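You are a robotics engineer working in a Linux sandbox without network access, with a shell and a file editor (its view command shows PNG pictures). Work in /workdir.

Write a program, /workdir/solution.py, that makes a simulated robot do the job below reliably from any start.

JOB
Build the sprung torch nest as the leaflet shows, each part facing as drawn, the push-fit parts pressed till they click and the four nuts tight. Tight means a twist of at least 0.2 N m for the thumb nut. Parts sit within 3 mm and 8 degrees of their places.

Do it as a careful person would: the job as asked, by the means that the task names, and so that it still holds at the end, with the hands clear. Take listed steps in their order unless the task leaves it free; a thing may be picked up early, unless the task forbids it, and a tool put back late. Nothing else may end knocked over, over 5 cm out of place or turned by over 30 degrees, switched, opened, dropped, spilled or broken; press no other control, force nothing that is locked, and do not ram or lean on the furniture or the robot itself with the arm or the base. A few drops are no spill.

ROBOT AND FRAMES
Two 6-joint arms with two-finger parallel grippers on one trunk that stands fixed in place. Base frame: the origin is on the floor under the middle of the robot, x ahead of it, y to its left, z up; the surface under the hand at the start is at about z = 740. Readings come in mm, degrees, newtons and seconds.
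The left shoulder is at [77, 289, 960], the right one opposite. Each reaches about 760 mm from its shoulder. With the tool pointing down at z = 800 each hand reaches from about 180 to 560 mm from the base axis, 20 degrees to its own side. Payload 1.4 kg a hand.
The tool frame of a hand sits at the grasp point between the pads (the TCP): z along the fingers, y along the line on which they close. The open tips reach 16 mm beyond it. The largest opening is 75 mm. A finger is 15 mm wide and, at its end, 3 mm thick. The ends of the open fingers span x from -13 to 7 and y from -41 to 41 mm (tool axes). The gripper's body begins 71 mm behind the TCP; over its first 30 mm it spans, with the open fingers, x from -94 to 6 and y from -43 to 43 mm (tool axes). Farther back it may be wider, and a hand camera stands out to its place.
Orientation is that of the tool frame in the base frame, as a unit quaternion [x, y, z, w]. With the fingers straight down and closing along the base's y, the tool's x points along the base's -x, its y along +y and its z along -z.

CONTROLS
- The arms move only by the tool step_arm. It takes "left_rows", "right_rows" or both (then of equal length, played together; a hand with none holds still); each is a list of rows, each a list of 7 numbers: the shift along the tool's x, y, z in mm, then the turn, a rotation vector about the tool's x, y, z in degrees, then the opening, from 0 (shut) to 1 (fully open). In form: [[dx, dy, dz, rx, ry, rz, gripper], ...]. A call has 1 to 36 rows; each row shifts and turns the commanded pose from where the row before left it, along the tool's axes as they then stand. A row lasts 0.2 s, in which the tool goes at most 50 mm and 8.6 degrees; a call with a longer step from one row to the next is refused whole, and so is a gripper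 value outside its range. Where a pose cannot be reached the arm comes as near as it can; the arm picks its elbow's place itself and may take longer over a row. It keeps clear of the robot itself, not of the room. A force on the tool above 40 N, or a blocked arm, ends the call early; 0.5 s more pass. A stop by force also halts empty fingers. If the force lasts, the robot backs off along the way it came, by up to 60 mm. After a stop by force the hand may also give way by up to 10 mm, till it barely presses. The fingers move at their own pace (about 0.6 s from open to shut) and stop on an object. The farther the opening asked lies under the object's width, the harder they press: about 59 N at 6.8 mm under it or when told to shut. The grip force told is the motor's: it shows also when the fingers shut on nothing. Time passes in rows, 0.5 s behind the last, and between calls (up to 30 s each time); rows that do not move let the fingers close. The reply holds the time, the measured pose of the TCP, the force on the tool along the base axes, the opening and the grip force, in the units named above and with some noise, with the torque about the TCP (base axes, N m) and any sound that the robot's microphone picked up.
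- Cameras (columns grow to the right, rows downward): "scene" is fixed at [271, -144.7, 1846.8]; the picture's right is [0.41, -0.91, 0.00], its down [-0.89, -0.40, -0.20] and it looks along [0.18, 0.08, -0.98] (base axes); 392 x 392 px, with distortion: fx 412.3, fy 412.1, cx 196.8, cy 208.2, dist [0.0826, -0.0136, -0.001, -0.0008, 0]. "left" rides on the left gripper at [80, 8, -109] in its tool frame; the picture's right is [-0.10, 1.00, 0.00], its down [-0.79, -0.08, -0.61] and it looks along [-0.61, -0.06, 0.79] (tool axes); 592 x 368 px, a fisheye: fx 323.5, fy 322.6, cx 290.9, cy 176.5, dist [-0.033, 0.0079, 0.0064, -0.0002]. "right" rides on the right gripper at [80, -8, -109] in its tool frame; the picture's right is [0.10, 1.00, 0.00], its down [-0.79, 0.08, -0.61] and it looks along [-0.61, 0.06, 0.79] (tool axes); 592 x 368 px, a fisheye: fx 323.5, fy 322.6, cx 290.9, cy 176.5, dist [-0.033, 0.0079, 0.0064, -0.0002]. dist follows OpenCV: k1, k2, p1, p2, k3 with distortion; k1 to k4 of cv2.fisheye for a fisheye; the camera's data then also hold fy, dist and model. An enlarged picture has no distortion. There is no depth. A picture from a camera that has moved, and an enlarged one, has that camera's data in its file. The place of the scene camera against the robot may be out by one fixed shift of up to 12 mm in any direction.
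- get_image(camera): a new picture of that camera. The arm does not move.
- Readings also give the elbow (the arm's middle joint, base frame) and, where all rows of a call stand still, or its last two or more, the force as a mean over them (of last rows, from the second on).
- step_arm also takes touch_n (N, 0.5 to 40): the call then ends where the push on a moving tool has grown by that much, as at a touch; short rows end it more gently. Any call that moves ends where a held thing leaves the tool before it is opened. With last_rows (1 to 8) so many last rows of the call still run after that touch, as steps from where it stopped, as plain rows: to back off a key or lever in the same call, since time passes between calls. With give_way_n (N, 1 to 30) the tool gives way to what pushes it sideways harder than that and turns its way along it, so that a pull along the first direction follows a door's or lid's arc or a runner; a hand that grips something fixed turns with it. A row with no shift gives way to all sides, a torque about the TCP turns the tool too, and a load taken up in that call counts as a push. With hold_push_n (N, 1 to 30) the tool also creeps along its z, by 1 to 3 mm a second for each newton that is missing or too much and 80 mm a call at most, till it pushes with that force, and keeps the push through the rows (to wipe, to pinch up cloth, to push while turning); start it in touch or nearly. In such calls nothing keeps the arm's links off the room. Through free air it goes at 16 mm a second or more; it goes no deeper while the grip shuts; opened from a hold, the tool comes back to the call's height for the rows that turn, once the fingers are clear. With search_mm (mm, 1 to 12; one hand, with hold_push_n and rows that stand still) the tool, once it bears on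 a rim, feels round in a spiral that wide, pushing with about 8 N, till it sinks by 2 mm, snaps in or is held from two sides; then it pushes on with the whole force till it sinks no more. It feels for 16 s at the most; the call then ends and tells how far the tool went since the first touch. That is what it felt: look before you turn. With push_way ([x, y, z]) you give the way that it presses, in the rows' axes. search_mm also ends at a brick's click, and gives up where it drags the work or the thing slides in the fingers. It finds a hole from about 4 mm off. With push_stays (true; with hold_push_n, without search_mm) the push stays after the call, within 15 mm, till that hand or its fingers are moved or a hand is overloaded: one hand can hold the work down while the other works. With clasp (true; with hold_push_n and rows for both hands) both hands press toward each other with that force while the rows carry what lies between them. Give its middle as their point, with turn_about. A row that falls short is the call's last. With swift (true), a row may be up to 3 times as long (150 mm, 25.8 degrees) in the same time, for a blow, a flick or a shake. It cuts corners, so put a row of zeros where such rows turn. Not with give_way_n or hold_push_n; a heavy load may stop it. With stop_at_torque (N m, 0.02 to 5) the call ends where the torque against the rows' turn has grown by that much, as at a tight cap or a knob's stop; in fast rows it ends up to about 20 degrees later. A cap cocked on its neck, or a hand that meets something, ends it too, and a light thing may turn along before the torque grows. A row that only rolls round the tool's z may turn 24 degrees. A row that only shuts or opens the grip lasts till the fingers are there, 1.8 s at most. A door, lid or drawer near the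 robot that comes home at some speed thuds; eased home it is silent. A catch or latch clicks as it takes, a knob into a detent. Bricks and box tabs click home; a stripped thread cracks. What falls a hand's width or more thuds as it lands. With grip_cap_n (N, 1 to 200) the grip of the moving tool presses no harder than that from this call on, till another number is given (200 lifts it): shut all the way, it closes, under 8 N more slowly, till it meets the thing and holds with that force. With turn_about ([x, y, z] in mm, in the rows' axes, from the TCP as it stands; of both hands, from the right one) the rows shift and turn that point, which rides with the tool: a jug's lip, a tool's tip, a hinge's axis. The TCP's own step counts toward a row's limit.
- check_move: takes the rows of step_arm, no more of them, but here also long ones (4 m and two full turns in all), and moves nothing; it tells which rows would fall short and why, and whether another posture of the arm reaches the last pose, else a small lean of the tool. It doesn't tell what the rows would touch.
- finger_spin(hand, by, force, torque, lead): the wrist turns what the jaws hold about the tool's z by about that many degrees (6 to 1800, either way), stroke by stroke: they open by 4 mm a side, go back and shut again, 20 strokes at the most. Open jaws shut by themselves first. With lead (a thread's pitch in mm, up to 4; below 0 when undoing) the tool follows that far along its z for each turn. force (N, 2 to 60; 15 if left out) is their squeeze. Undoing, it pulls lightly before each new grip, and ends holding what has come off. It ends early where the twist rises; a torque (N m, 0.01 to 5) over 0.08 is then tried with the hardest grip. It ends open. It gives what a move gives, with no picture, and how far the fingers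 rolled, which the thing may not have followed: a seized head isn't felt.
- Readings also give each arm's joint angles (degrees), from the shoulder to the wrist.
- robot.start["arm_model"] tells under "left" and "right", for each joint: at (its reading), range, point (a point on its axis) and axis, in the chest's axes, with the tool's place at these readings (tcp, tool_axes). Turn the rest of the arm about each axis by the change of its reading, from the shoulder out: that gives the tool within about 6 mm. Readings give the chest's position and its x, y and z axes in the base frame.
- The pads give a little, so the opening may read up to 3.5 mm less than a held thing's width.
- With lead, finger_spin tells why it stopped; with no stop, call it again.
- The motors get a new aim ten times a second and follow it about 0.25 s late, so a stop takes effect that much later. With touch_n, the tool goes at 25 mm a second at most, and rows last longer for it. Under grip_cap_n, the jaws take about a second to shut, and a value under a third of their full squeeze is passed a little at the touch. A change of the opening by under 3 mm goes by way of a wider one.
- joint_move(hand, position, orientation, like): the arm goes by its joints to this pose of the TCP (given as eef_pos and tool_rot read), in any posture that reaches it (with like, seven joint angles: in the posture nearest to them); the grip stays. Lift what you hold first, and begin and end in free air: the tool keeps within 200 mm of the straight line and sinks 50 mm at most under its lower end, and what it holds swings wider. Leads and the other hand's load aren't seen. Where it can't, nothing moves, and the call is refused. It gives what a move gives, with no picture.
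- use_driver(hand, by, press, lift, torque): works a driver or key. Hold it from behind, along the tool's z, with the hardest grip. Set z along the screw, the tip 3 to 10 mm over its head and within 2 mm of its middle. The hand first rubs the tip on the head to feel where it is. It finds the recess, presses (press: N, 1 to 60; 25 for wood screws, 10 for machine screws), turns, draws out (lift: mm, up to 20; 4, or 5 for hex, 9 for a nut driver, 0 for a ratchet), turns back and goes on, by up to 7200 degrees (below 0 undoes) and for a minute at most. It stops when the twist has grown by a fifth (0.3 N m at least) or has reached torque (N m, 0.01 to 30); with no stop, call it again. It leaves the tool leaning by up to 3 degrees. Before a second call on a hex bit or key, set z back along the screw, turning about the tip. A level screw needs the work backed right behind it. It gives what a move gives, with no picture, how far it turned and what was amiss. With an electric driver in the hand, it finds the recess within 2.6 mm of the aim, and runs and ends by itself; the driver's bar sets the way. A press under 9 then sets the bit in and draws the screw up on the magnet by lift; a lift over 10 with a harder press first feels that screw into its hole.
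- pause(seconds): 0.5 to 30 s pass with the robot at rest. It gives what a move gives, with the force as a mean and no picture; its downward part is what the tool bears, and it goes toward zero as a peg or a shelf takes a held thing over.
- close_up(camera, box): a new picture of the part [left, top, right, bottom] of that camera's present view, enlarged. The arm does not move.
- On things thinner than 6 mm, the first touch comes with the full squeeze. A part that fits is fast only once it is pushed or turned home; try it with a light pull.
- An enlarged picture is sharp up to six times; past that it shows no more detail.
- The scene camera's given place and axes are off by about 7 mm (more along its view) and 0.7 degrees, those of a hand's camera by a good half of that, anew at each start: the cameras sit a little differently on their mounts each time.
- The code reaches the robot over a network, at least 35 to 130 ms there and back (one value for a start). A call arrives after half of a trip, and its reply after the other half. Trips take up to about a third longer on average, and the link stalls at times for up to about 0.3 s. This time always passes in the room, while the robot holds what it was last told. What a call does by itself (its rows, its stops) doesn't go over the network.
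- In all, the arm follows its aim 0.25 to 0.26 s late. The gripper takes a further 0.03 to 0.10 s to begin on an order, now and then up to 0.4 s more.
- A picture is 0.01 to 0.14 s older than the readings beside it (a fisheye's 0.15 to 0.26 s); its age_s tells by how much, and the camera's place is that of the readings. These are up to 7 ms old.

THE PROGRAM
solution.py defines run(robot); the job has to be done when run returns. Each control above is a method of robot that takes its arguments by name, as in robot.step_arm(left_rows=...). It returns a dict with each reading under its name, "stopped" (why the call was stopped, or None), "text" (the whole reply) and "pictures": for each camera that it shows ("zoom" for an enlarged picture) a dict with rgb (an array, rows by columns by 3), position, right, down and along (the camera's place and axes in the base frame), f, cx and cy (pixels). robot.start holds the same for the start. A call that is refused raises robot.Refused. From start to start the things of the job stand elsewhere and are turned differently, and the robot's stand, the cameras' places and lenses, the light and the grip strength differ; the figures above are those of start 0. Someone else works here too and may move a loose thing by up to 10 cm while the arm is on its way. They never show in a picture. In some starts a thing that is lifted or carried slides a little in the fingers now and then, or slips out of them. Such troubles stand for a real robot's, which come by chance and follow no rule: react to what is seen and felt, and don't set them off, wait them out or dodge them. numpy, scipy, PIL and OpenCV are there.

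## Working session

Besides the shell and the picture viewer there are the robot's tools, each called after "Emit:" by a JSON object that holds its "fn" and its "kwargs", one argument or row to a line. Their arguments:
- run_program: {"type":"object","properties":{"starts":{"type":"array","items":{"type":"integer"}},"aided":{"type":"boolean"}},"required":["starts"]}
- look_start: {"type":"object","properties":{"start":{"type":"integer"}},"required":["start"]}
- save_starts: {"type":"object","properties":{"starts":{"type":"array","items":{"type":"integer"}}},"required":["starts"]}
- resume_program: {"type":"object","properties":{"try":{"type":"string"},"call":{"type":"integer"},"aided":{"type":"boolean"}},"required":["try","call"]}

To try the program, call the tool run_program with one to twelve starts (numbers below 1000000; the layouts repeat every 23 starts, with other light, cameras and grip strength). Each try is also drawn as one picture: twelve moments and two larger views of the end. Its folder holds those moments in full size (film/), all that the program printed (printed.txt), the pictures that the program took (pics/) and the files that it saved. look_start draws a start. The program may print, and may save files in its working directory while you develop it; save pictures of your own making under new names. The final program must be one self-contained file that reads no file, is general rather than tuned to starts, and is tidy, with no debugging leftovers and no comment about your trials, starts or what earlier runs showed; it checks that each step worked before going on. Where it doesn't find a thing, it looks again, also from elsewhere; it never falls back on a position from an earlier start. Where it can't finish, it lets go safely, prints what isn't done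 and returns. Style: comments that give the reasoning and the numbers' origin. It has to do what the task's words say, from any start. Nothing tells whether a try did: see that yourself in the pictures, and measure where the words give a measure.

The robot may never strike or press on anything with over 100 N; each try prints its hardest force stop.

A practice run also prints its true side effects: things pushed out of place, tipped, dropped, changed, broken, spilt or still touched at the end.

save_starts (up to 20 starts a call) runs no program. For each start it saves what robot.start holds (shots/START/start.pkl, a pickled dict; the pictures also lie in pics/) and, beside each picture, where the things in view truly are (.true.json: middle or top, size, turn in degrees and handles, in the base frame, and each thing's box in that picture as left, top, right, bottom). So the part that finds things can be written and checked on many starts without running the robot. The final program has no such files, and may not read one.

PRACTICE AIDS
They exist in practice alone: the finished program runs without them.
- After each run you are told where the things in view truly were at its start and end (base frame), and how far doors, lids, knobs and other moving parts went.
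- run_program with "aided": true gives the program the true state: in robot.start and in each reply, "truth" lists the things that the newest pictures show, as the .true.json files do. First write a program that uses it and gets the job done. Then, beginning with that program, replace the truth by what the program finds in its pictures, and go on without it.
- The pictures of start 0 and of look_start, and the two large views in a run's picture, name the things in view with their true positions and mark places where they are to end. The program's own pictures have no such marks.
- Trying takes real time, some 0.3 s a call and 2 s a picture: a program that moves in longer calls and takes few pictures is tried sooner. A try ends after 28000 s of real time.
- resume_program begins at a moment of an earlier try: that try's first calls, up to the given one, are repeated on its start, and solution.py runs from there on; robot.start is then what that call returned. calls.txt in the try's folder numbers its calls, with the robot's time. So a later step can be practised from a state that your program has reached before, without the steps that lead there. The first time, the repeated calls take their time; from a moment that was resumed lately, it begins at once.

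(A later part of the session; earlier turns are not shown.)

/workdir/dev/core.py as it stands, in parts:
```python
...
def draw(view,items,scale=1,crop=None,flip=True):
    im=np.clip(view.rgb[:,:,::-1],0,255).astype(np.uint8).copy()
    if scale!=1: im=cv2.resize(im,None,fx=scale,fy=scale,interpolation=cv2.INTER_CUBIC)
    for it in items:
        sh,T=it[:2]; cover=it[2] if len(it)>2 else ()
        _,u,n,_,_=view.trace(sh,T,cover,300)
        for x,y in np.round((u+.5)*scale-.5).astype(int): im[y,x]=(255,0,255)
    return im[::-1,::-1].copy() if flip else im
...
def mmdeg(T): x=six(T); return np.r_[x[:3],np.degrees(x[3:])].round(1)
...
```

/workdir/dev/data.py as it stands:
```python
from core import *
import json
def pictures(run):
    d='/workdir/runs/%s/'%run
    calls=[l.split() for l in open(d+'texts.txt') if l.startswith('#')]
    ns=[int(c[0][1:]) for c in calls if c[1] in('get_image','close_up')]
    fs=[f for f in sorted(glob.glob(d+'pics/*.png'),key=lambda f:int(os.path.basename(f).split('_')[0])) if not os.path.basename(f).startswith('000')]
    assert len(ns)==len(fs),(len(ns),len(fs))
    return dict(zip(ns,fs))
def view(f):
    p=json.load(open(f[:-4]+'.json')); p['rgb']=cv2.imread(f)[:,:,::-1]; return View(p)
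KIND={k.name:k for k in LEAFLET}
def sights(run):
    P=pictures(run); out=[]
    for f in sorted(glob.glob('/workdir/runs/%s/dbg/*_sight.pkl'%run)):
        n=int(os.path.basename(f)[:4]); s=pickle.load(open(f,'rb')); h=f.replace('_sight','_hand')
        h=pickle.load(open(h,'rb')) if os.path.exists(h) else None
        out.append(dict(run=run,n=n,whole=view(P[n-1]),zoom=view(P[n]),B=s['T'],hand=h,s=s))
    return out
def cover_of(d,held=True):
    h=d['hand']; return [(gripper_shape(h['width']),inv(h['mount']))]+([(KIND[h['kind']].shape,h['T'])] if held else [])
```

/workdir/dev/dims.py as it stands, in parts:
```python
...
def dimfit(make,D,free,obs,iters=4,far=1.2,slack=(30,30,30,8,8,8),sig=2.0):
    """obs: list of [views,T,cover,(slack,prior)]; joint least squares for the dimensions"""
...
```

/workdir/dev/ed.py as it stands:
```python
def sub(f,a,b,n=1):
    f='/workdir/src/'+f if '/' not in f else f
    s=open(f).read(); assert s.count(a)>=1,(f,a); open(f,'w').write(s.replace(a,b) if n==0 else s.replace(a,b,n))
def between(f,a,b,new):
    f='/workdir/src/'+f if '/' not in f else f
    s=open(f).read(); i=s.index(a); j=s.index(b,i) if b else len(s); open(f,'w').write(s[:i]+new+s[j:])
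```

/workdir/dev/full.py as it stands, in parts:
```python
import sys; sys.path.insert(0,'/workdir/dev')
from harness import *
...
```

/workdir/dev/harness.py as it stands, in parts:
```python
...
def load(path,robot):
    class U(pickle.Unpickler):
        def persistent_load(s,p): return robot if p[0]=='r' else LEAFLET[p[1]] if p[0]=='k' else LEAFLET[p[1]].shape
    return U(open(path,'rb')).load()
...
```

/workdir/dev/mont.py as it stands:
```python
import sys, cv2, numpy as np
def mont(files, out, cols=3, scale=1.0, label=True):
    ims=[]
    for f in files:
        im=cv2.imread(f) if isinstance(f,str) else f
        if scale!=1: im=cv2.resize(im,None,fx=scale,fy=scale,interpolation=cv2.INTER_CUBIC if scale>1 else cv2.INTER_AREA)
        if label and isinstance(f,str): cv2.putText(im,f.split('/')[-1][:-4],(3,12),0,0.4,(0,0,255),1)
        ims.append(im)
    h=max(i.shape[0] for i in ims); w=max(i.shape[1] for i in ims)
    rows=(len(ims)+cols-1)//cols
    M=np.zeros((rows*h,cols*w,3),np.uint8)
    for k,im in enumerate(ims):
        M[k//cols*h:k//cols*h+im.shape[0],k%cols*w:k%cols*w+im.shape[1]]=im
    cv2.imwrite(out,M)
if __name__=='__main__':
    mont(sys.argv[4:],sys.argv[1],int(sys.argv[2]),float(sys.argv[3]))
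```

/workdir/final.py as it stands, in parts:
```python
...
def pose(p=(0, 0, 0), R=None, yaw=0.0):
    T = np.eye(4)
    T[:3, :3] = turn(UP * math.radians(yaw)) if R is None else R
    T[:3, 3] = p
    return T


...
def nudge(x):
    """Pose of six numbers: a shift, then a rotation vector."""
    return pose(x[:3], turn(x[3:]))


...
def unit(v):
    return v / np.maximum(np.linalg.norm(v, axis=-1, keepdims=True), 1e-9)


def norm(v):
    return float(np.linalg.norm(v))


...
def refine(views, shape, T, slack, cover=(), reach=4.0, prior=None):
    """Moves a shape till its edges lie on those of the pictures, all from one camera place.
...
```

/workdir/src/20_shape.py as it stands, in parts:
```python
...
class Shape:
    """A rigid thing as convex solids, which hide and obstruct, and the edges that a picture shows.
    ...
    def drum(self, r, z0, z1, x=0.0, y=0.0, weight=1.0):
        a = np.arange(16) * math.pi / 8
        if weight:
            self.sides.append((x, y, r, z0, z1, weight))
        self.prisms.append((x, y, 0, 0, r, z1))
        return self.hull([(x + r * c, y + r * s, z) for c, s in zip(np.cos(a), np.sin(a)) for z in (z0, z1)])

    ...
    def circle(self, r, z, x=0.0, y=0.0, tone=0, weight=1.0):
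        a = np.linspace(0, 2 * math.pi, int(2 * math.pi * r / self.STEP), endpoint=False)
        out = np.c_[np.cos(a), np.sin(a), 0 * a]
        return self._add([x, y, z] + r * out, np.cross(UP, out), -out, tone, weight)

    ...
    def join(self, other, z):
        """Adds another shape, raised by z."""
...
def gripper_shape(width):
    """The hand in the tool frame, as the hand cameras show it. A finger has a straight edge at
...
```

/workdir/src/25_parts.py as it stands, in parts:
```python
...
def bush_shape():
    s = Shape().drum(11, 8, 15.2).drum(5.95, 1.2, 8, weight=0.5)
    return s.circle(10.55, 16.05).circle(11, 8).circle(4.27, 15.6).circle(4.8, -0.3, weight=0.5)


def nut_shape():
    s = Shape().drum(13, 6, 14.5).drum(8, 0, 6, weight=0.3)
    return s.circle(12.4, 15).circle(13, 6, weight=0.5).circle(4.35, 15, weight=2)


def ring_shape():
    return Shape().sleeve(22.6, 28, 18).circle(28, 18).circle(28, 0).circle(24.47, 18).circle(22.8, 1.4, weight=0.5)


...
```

```bash
cd /workdir; cat > dev/fitnut.py <<'E'
from data import *
from dims import dimfit
RUNS=['039_start%d'%i for i in (0,1,2,11)]
def seated(kindname):
    obs=[]
    for run in RUNS:
        P=pictures(run)
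        for f in sorted(glob.glob('/workdir/runs/%s/dbg/*_examine.pkl'%run)):
            e=pickle.load(open(f,'rb')); n=int(os.path.basename(f)[:4])
            if e['kind']!=kindname: continue
            v=view(P[n]); cov=[(gripper_shape(e['width']),inv(e['mount']))]
            if refine([v],KIND[kindname].shape,e['T'],[1,1,1,1,1,1],cov,1).share<.6: continue
            prior=e['prior']@pose((0,0,(inv(e['prior'])@e['T'])[2,3]))
            obs.append([[v],e['T'],cov,[.5,.5,3,.7,.7,.1],prior])
    return obs
def held(kindname):
    obs=[]
    for run in RUNS:
        for d in sights(run):
            h=d['hand']
            if h and h['kind']==kindname and ((inv(d['B'])@h['T'])[2,3]>POST_TOP+2): obs.append([[d['zoom']],h['T'],cover_of(d,False),[30,30,30,2,2,.1],h['T']])
    return obs
def dip(T): return math.degrees(math.asin(unit(inv(T)[:3,3]-[0,0,10])[2]))
def nut(D):
    s=Shape().drum(D['R'],D['zb']+.7,14.3).drum(D['r'],D['z0']+.3,D['zb'],weight=1)
    return s.circle(D['rt'],15).circle(D['rb'],D['zb']).circle(D['bore'],D['zbore'],weight=2).circle(D['r0'],D['z0'])
def bush(D):
    s=Shape().drum(D['R'],8.2,15.2).drum(D['r'],1.2,8,weight=.5)
    return s.circle(D['rt'],16).circle(D['rb'],D['zb']).circle(D['bore'],D['zbore']).circle(D['r0'],D['z0'],weight=.5)
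if __name__=='__main__':
  for name,make,D in (('thumb nut',nut,dict(R=13,zb=5.6,r=7.9,z0=.2,rt=12.4,rb=12.6,bore=4.35,zbore=15,r0=7.8)),('guide bush',bush,dict(R=11,r=5.95,rt=10.55,rb=11,zb=8,bore=4.27,zbore=15.6,r0=4.8,z0=-.3))):
    a,b=seated(name),held(name); print(name,len(a),len(b),sorted(round(dip(o[1])) for o in a))
    D=dimfit(make,D,list(D),a+b,5)
    for label,sh in (('old',KIND[name].shape),('new',make(D))):
        out=[]
        for o in a:
            f=max((refine(o[0],sh,pose(o[4][:3,3]*s,o[4][:3,:3]),[20,20,20,1,1,.1],o[2],2) for s in(.97,1,1.03)),key=lambda f:f.share)
            e=unit((inv(o[4])[:3,:3]@o[4][:3,3])*[1,1,0]); out.append((dip(o[4]),(inv(o[4])@f.T)[:3,3]@e,f.share))
        out=np.array(sorted(out)); print(label,[np.r_[c.mean(0),c[:,1].std()].round(2).tolist() for c in np.array_split(out,4)])
E
cd dev; time python3 fitnut.py
```

```text
thumb nut 45 13 [7, 11, 11, 16, 16, 17, 18, 18, 18, 18, 22, 23, 23, 23, 23, 23, 23, 24, 24, 27, 27, 28, 28, 28, 30, 31, 32, 33, 34, 34, 35, 38, 39, 44, 45, 46, 46, 48, 48, 48, 50, 51, 52, 52, 61]
share 0.93 R=13.25(0.01) zb=5.38(0.01) r=7.97(0.01) z0=0.03(0.01) rt=12.46(0.01) rb=12.90(0.01) bore=4.36(0.00) zbore=15.00(0.00) r0=7.97(0.01)
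old [[16.22, -2.28, 0.89, 1.09], [24.74, -1.71, 0.89, 1.01], [34.36, -1.55, 0.87, 0.85], [49.28, -0.59, 0.89, 0.26]]
new [[16.22, -0.28, 0.93, 0.67], [24.74, 0.06, 0.97, 0.3], [34.36, 0.27, 0.93, 0.65], [49.28, 0.02, 0.95, 0.3]]
guide bush 18 22 [6, 24, 28, 28, 28, 31, 32, 33, 34, 35, 36, 36, 37, 37, 37, 44, 50, 52]
share 0.84 R=10.98(0.01) r=5.97(0.01) rt=10.49(0.01) rb=10.97(0.01) zb=8.00(0.01) bore=4.22(0.01) zbore=15.56(0.00) r0=4.83(0.03) z0=0.02(0.03)
old [[23.18, 0.48, 0.77, 0.25], [33.19, 0.14, 0.81, 0.86], [36.6, 0.42, 0.79, 0.33], [45.83, 0.84, 0.8, 0.44]]
new [[23.18, 0.04, 0.78, 0.24], [33.19, -0.27, 0.81, 0.88], [36.6, 0.05, 0.79, 0.32], [45.83, 0.52, 0.79, 0.42]]
real	0m48.439s
user	0m46.516s
sys	0m1.835s
```

```bash
cd /workdir; python3 - <<'E'
import sys; sys.path.insert(0,'/workdir/dev')
from ed import *
between('25_parts.py','def nut_shape():','def ring_shape','''def nut_shape():
    s = Shape().drum(13.2, 6, 14.3).drum(8, 0.3, 5.4)
    return s.circle(12.46, 15).circle(12.9, 5.4).circle(8, 0).circle(4.36, 15, weight=2)


''')
sub('25_parts.py','''    s = Shape().drum(11, 8, 15.2).drum(5.95, 1.2, 8, weight=0.5)
    return s.circle(10.55, 16.05).circle(11, 8).circle(4.27, 15.6).circle(4.8, -0.3, weight=0.5)''','''    s = Shape().drum(11, 8, 15.2).drum(5.95, 1.2, 8, weight=0.5)
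    return s.circle(10.5, 16).circle(11, 8).circle(4.22, 15.55).circle(4.8, 0, weight=0.5)''')
E
cd runs; grep -n "in hand plate" 039_start11/out.txt 039_start2/out.txt 039_start4/out.txt 039_start1/out.txt | cut -c1-110
```

```text
039_start11/out.txt:174:[223 447s r669 c53] in hand plate 0.42 [ 0.3 -4.9 -0.5 -0.1  0.3 -0.4]
039_start11/out.txt:179:[227 457s r689 c54] in hand plate 0.62 [-0.7 -0.1 -0.3 -0.2  0.   0.4]
039_start11/out.txt:182:[231 469s r708 c55] in hand plate 0.73 [-0.4  2.9 -1.8  0.4  0.1  0.3]
039_start11/out.txt:196:[267 538s r795 c60] in hand plate 0.44 [-1.3 -2.1  0.1 -0.   0.6  1.5]
039_start11/out.txt:200:[270 541s r803 c62] in hand plate 0.43 [ 0.6 -0.4  0.2 -0.   0.2  0.5]
039_start11/out.txt:205:[274 551s r823 c63] in hand plate 0.61 [ 0.1 -0.1 -0.2 -0.6 -0.2 -1.2]
039_start11/out.txt:211:[278 562s r847 c64] in hand plate 0.56 [ 0.   0.   0.   0.3 -0.2 -0.5]
039_start11/out.txt:217:[282 572s r873 c65] in hand plate 0.6 [ 0.  -0.  -0.1  0.1  0.3  0.2]
039_start11/out.txt:222:[285 575s r882 c66] in hand plate 0.61 [-0.1 -0.  -0.1  0.1  0.6 -0.3]
039_start11/out.txt:227:[289 582s r900 c67] in hand plate 0.38 [ 1.3 -0.8  0.3 -0.9 -0.1 -0.4]
039_start11/out.txt:231:[293 587s r912 c68] in hand plate 0.38 [ 0.1 -0.1  0.  -0.  -0.1 -0.2]
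039_start11/out.txt:236:[296 596s r932 c69] in hand plate 0.56 [-1.2  6.9 -2.2  0.1  0.3  0.9]
039_start11/out.txt:240:[300 601s r943 c70] in hand plate 0.56 [ 0.2  1.2 -0.6  0.1 -0.2 -0.4]
039_start11/out.txt:245:[304 612s r958 c71] in hand plate 0.63 [ 0.1 -0.  -0.1 -0.1 -0.  -0. ]
039_start11/out.txt:249:[307 615s r966 c72] in hand plate 0.59 [-0.  -0.  -0.1 -0.1  0.1  0.2]
039_start11/out.txt:254:[310 617s r972 c73] in hand plate 0.6 [ 0.  0.  0.  0. -0. -0.]
039_start2/out.txt:167:[190 390s r576 c50] in hand plate 0.48 [ 0.2 -3.7 -1.8 -1.4  0.1 -0.5]
039_start2/out.txt:172:[194 401s r594 c51] in hand plate 0.52 [ 0.2  0.1  0.6  0.2 -0.4 -0.4]
039_start2/out.txt:178:[198 411s r611 c52] in hand plate 0.54 [ 0.2 -0.1 -0.5 -1.1 -0.1 -0.4]
039_start2/out.txt:182:[201 415s r622 c53] in hand plate 0.53 [ 0.1  0.   0.   0.  -0.  -0.5]
039_start2/out.txt:187:[204 417s r630 c54] in hand plate 0.53 [-0.  -0.  -0.  -0.   0.   0.2]
039_start2/out.txt:192:[207 420s r638 c55] in hand plate 0.49 [ 0.   0.   0.1  0.1 -0.  -0.4]
039_start2/out.txt:197:[210 423s r645 c56] in hand plate 0.49 [ 0. -0. -0. -0.  0. -0.]
039_start2/out.txt:202:[213 425s r653 c57] in hand plate 0.49 [-0.  0.  0. -0.  0.  0.]
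039_start4/out.txt:165:[177 364s r554 c50] in hand plate 0.63 [-0.1  0.1 -0.8  0.6 -0.2  0.1]
039_start4/out.txt:173:[193 398s r600 c51] in hand plate 0.47 [-0.3  0.4 -0.6 -0.1  0.3 -0.2]
039_start4/out.txt:178:[197 409s r618 c52] in hand plate 0.53 [-0.   0.1  0.2  0.5  0.1  0.1]
039_start4/out.txt:182:[200 412s r627 c53] in hand plate 0.54 [-0.  0.  0.  0.  0.  0.]
039_start1/out.txt:184:[216 433s r599 c55] in hand plate 0.61 [-0.5  0.8 -2.2 -0.1  0.1  0.1]
039_start1/out.txt:189:[220 443s r614 c56] in hand plate 0.59 [ 0.  -0.   0.   0.1  0.1  0.3]
039_start1/out.txt:193:[223 446s r621 c57] in hand plate 0.6 [-0.3  0.1  0.2  0.4 -0.1  0.1]
039_start1/out.txt:198:[226 448s r628 c58] in hand plate 0.52 [-2.3 -3.2  0.5 -0.9  0.  -0.7]
039_start1/out.txt:203:[229 450s r637 c59] in hand plate 0.51 [-0.  0. -0. -0.  0. -0.]
039_start1/out.txt:208:[232 453s r644 c60] in hand plate 0.51 [-0.  -0.  -0.   0.  -0.  -0.1]
039_start1/out.txt:213:[235 456s r651 c61] in hand plate 0.5 [ 0.  -0.  -0.  -0.  -0.  -0.1]
```

```bash
cd /workdir; cat > dev/pl.py <<'E'
from data import *
fs=[]
for run,ns in (('039_start11',(223,227,267,296)),('039_start2',(190,213)),('039_start4',(193,)),('039_start1',(226,))):
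  for d in sights(run):
    if d['n'] in ns:
        h=d['hand']; im=draw(d['whole'],[(PLATE.shape,h['T'],cover_of(d,False))],2); f='/workdir/v/p_%s_%d.png'%(run[9:],d['n']); cv2.imwrite(f,im[300:]); fs.append(f)
mont('/workdir/v/n.png',2,.85,fs) if 0 else os.system('python3 mont.py /workdir/v/n.png 2 0.85 '+' '.join(fs))
E
cd dev; python3 pl.py
```

```text
(no output)
```

View /workdir/v/n.png

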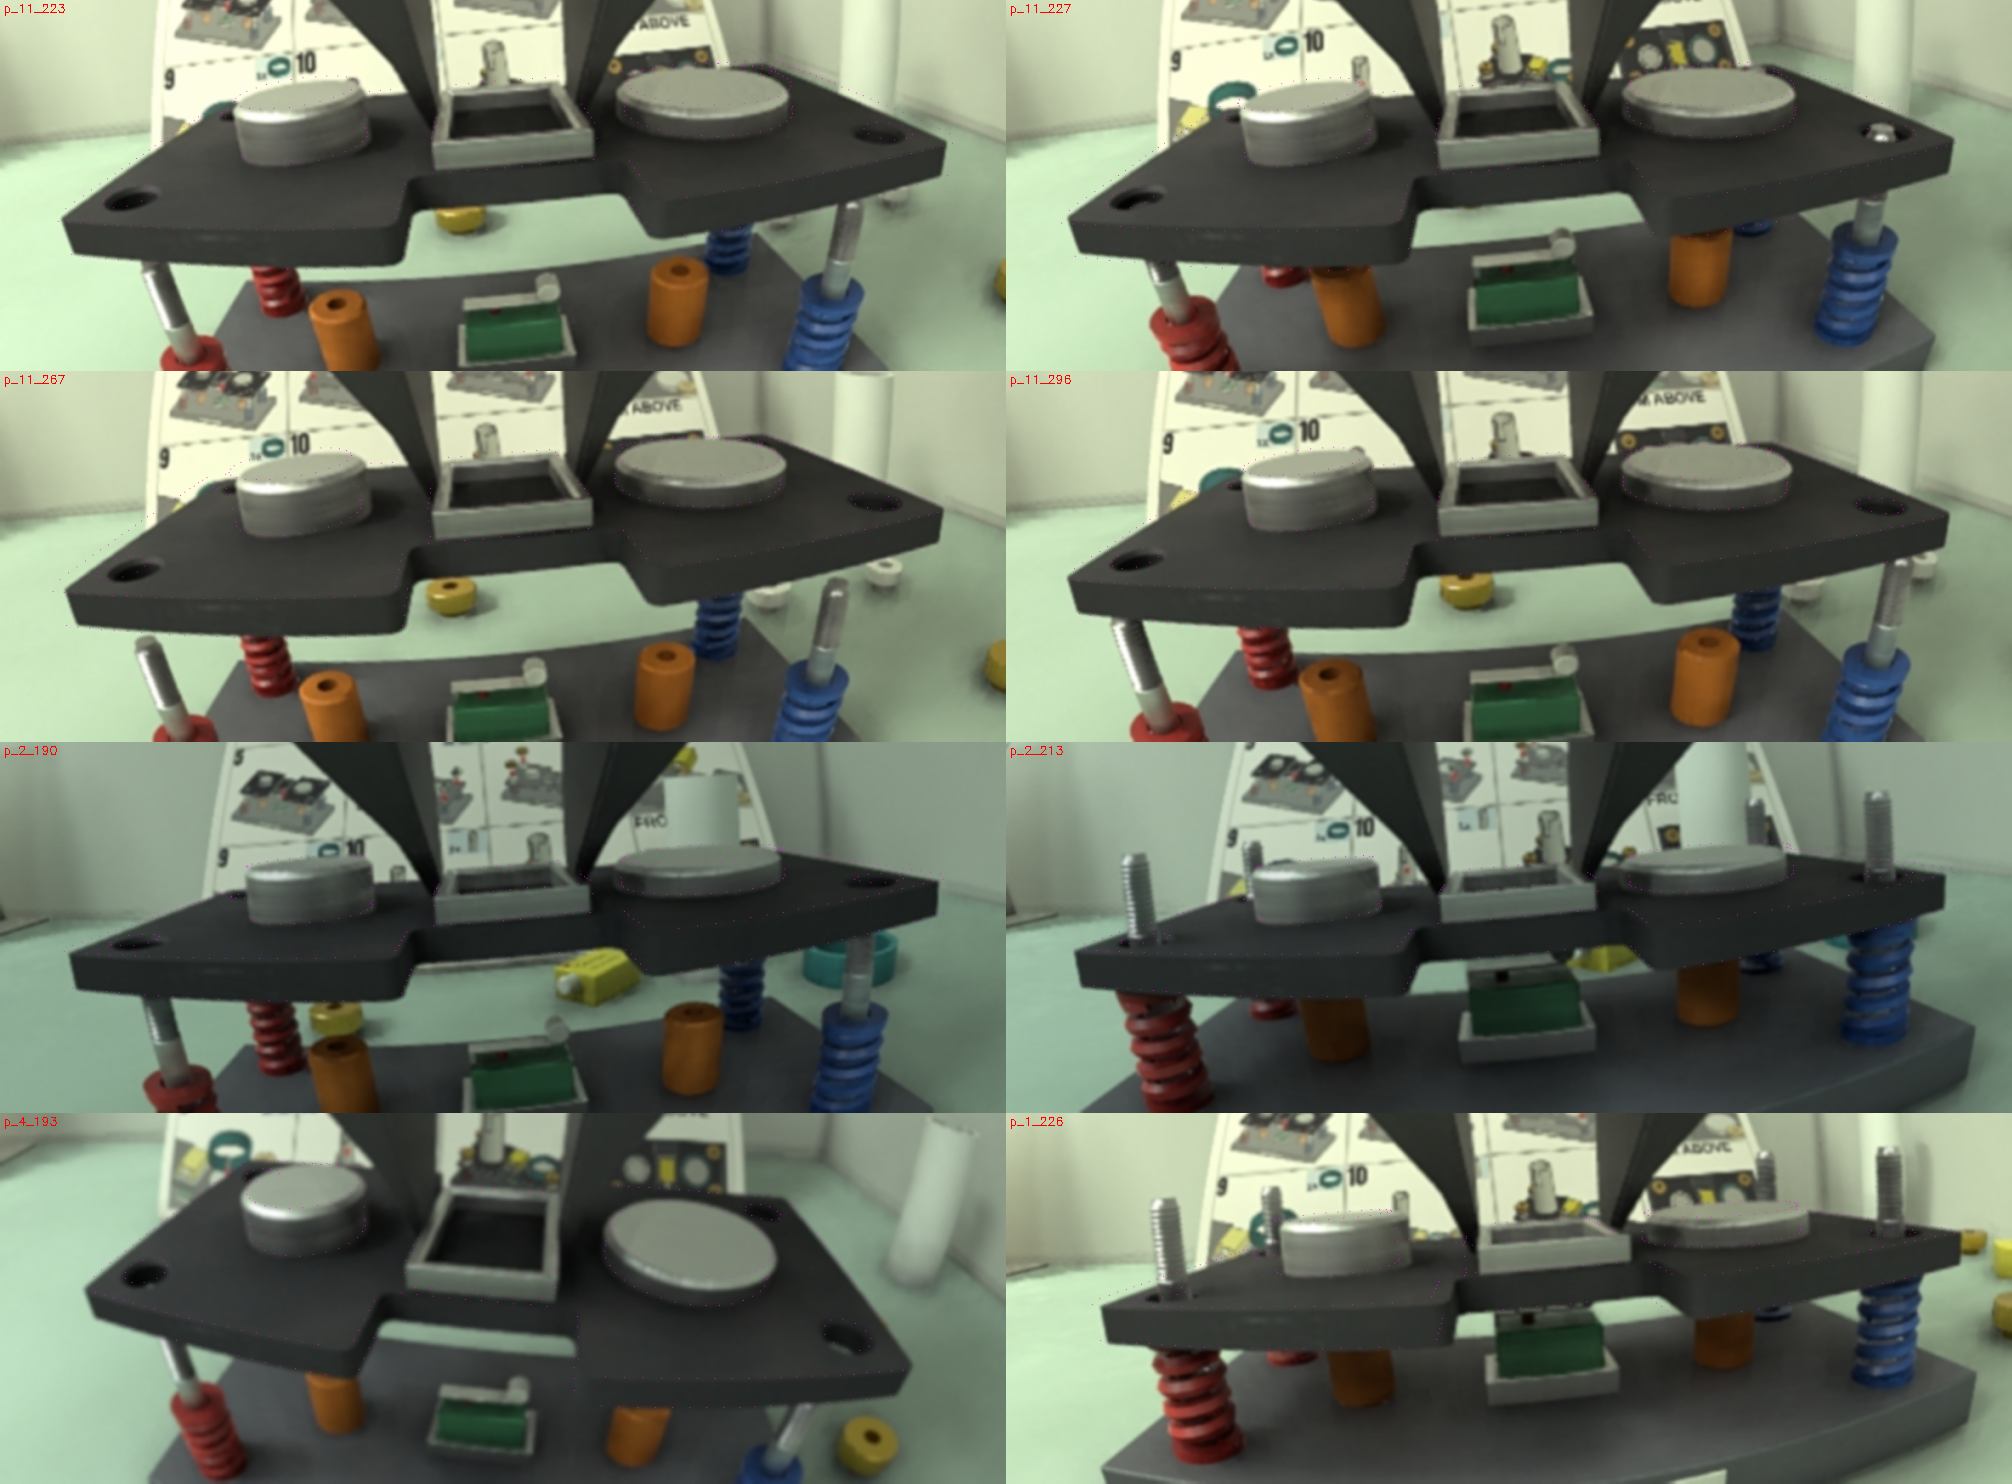

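```bash
cd /workdir; cat > dev/fitpl.py <<'E'
from data import *
from dims import dimfit
RUNS=['039_start%d'%i for i in (0,1,2,3,4,11)]
def plates():
    out=[]
    for run in RUNS:
        for d in sights(run):
            if d['hand'] and d['hand']['kind']=='plate': out.append(d)
    return out
def best(d,shape,rng,n=10):
    T0=d['hand']['T']; cov=cover_of(d,False); fs=[]
    for i in range(n):
        T=T0@nudge(np.r_[rng.normal(0,3,2),rng.normal(0,1),np.radians(rng.normal(0,.7,3))]*(i>0))
        fs.append(refine([d['whole']],shape,T,[10,10,10,4,4,4],cov,10,T0))
    return sorted(fs,key=lambda f:-f.share)
if __name__=='__main__':
    rng=np.random.default_rng(0); D=plates(); ref={}
    for d in D:
        fs=best(d,PLATE.shape,rng,6); f=refine([d['zoom'],d['whole']],PLATE.shape,fs[0].T,[10,10,10,4,4,4],cover_of(d,False),1.5); ref[d['run'],d['n']]=f.T
        print(d['run'],d['n'],np.array([x.share for x in fs]),round(f.share,2),mmdeg(inv(d['hand']['T'])@f.T),'spread %.1f'%max(norm((x.T-fs[0].T)[:3,3]) for x in fs),'zoom %.1f'%(d['zoom'].focal[0]/323))
    pickle.dump(ref,open('/tmp/plref.pkl','wb'))
E
cd dev; time python3 fitpl.py
```

```text
039_start0 225 [0.76 0.76 0.76 0.76 0.76 0.52] 0.66 [-0.  -0.1  0.1  0.1  0.   0. ] spread 2.9 zoom 5.4
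039_start0 229 [0.76 0.76 0.76 0.5  0.32 0.3 ] 0.56 [ 0.4 -0.4 -0.3 -0.9 -0.4 -0.4] spread 8.5 zoom 5.8
039_start0 232 [0.74 0.74 0.74 0.74 0.47 0.26] 0.59 [-0.1 -0.1 -0.5 -0.9 -0.3 -0.2] spread 8.4 zoom 5.8
039_start0 235 [0.74 0.74 0.74 0.74 0.48 0.4 ] 0.58 [ 0.4 -0.1 -0.4 -0.8 -0.3 -0.3] spread 4.2 zoom 5.8
039_start1 216 [0.64 0.64 0.64 0.64 0.64 0.64] 0.6 [-0.  -0.   0.   0.1  0.   0. ] spread 0.0 zoom 5.1
039_start1 220 [0.65 0.65 0.65 0.65 0.65 0.65] 0.58 [-0.  -0.2  0.  -0.   0.   0. ] spread 0.0 zoom 5.7
039_start1 223 [0.61 0.61 0.61 0.61 0.61 0.47] 0.57 [ 0.4 -1.2 -0.  -0.2  0.  -0.4] spread 4.2 zoom 5.8
039_start1 226 [0.64 0.64 0.63 0.63 0.6  0.59] 0.57 [ 2.6  2.3 -0.5  0.8 -0.   0.4] spread 1.0 zoom 5.8
039_start1 229 [0.62 0.62 0.62 0.62 0.49 0.48] 0.56 [ 2.7  2.1 -0.5  0.8 -0.   0.4] spread 4.2 zoom 5.8
039_start1 232 [0.62 0.61 0.61 0.61 0.61 0.61] 0.56 [ 2.6  2.3 -0.5  0.8  0.   0.6] spread 0.0 zoom 5.8
039_start1 235 [0.61 0.61 0.61 0.61 0.61 0.49] 0.55 [ 2.6  2.2 -0.5  0.8  0.   0.6] spread 4.1 zoom 5.8
039_start2 190 [0.62 0.61 0.61 0.61 0.61 0.58] 0.57 [-0.7  4.7 -0.9  1.1  0.1  0.5] spread 1.0 zoom 5.3
039_start2 194 [0.63 0.63 0.62 0.62 0.62 0.61] 0.56 [-1.   4.2 -1.5 -0.7  0.2  1.2] spread 0.5 zoom 5.3
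039_start2 198 [0.63 0.63 0.63 0.62 0.62 0.25] 0.59 [-0.7  4.5 -0.8  0.9  0.3  1.2] spread 0.6 zoom 5.6
039_start2 201 [0.63 0.63 0.63 0.63 0.63 0.61] 0.56 [-1.   3.4 -0.7  0.8  0.3  1.6] spread 0.5 zoom 5.7
039_start2 204 [0.63 0.63 0.63 0.62 0.62 0.62] 0.57 [-0.8  4.4 -0.8  0.9  0.3  1.5] spread 0.0 zoom 5.7
039_start2 207 [0.62 0.62 0.62 0.62 0.62 0.62] 0.54 [-1.1  3.2 -0.7  0.8  0.4  1.9] spread 0.0 zoom 5.7
039_start2 210 [0.61 0.61 0.6  0.6  0.42 0.22] 0.54 [-1.1  3.3 -0.7  0.8  0.4  1.9] spread 4.1 zoom 5.7
039_start2 213 [0.62 0.62 0.62 0.62 0.61 0.2 ] 0.55 [-1.   3.3 -0.7  0.8  0.3  1.8] spread 2.9 zoom 5.7
039_start3 200 [0.73 0.73 0.73 0.35 0.3  0.28] 0.65 [-0.1 -0.1 -0.   0.3 -0.   0.2] spread 7.4 zoom 5.5
039_start3 204 [0.69 0.69 0.69 0.69 0.25 0.24] 0.62 [-0.1 -0.2  0.   0.2  0.   0.3] spread 5.2 zoom 5.8
039_start3 207 [0.66 0.66 0.66 0.66 0.66 0.28] 0.71 [-0.1 -0.2  0.   0.2 -0.   0.2] spread 6.6 zoom 5.8
039_start4 193 [0.6  0.6  0.6  0.6  0.6  0.43] 0.53 [-0.   0.7 -0.4  0.6 -0.   0.1] spread 3.0 zoom 5.3
039_start4 197 [0.56 0.56 0.55 0.35 0.3  0.29] 0.53 [-0.1 -0.  -0.1  0.3 -0.   0.1] spread 6.9 zoom 5.7
039_start4 200 [0.55 0.55 0.54 0.54 0.54 0.35] 0.54 [-0.1  0.  -0.2  0.2 -0.   0.1] spread 4.1 zoom 5.8
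039_start11 223 [0.68 0.68 0.68 0.68 0.68 0.67] 0.54 [-0.6  3.4 -1.8 -0.3  0.2  0.5] spread 0.0 zoom 5.2
039_start11 227 [0.68 0.68 0.68 0.47 0.45 0.4 ] 0.69 [ 0.1  2.9 -1.5 -0.6 -0.   0. ] spread 6.6 zoom 5.8
039_start11 267 [0.67 0.67 0.67 0.67 0.67 0.23] 0.55 [ 1.3  3.  -1.6 -0.4 -0.7 -1.4] spread 2.7 zoom 5.1
039_start11 270 [0.68 0.67 0.67 0.67 0.46 0.2 ] 0.49 [ 0.7  3.4 -1.8 -0.4 -0.9 -1.9] spread 8.7 zoom 5.2
039_start11 274 [0.66 0.65 0.65 0.65 0.5  0.49] 0.6 [ 0.4  3.3 -1.5 -0.2 -0.3 -0.6] spread 4.4 zoom 5.4
039_start11 278 [0.67 0.67 0.67 0.67 0.67 0.67] 0.57 [ 0.1  2.2 -0.8  0.  -0.  -0. ] spread 0.0 zoom 5.4
039_start11 282 [0.67 0.66 0.66 0.66 0.66 0.45] 0.59 [ 0.3  2.3 -0.8  0.4 -0.2 -0.5] spread 4.0 zoom 5.5
039_start11 285 [0.66 0.66 0.66 0.66 0.66 0.66] 0.59 [ 0.2  2.3 -0.6  0.5 -0.  -0.2] spread 0.0 zoom 5.6
039_start11 289 [0.66 0.66 0.66 0.66 0.65 0.26] 0.61 [-0.9  8.5 -2.9  1.3  0.1  0.3] spread 9.4 zoom 5.4
039_start11 293 [0.67 0.67 0.67 0.67 0.35 0.21] 0.61 [-1.1  8.5 -2.9  1.4  0.2  0.5] spread 10.1 zoom 5.4
039_start11 296 [0.68 0.67 0.67 0.56 0.47 0.47] 0.58 [ 0.1  1.2 -0.6 -0.  -0.2 -0.4] spread 3.9 zoom 5.4
039_start11 300 [0.67 0.67 0.67 0.67 0.67 0.67] 0.55 [-0.1 -0.  -0.2 -0.4 -0.1  0.1] spread 0.0 zoom 5.3
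039_start11 304 [0.67 0.67 0.67 0.63 0.49 0.43] 0.63 [ 0.  0. -0.  0.  0. -0.] spread 5.3 zoom 5.7
039_start11 307 [0.61 0.61 0.61 0.61 0.61 0.61] 0.62 [-0.  -1.3  0.2 -0.5 -0.  -0.1] spread 0.0 zoom 5.8
039_start11 310 [0.6  0.6  0.59 0.59 0.54 0.46] 0.61 [-0.  -1.3  0.2 -0.6 -0.  -0. ] spread 2.9 zoom 5.8
real	0m31.500s
user	0m30.387s
sys	0m1.200s
```

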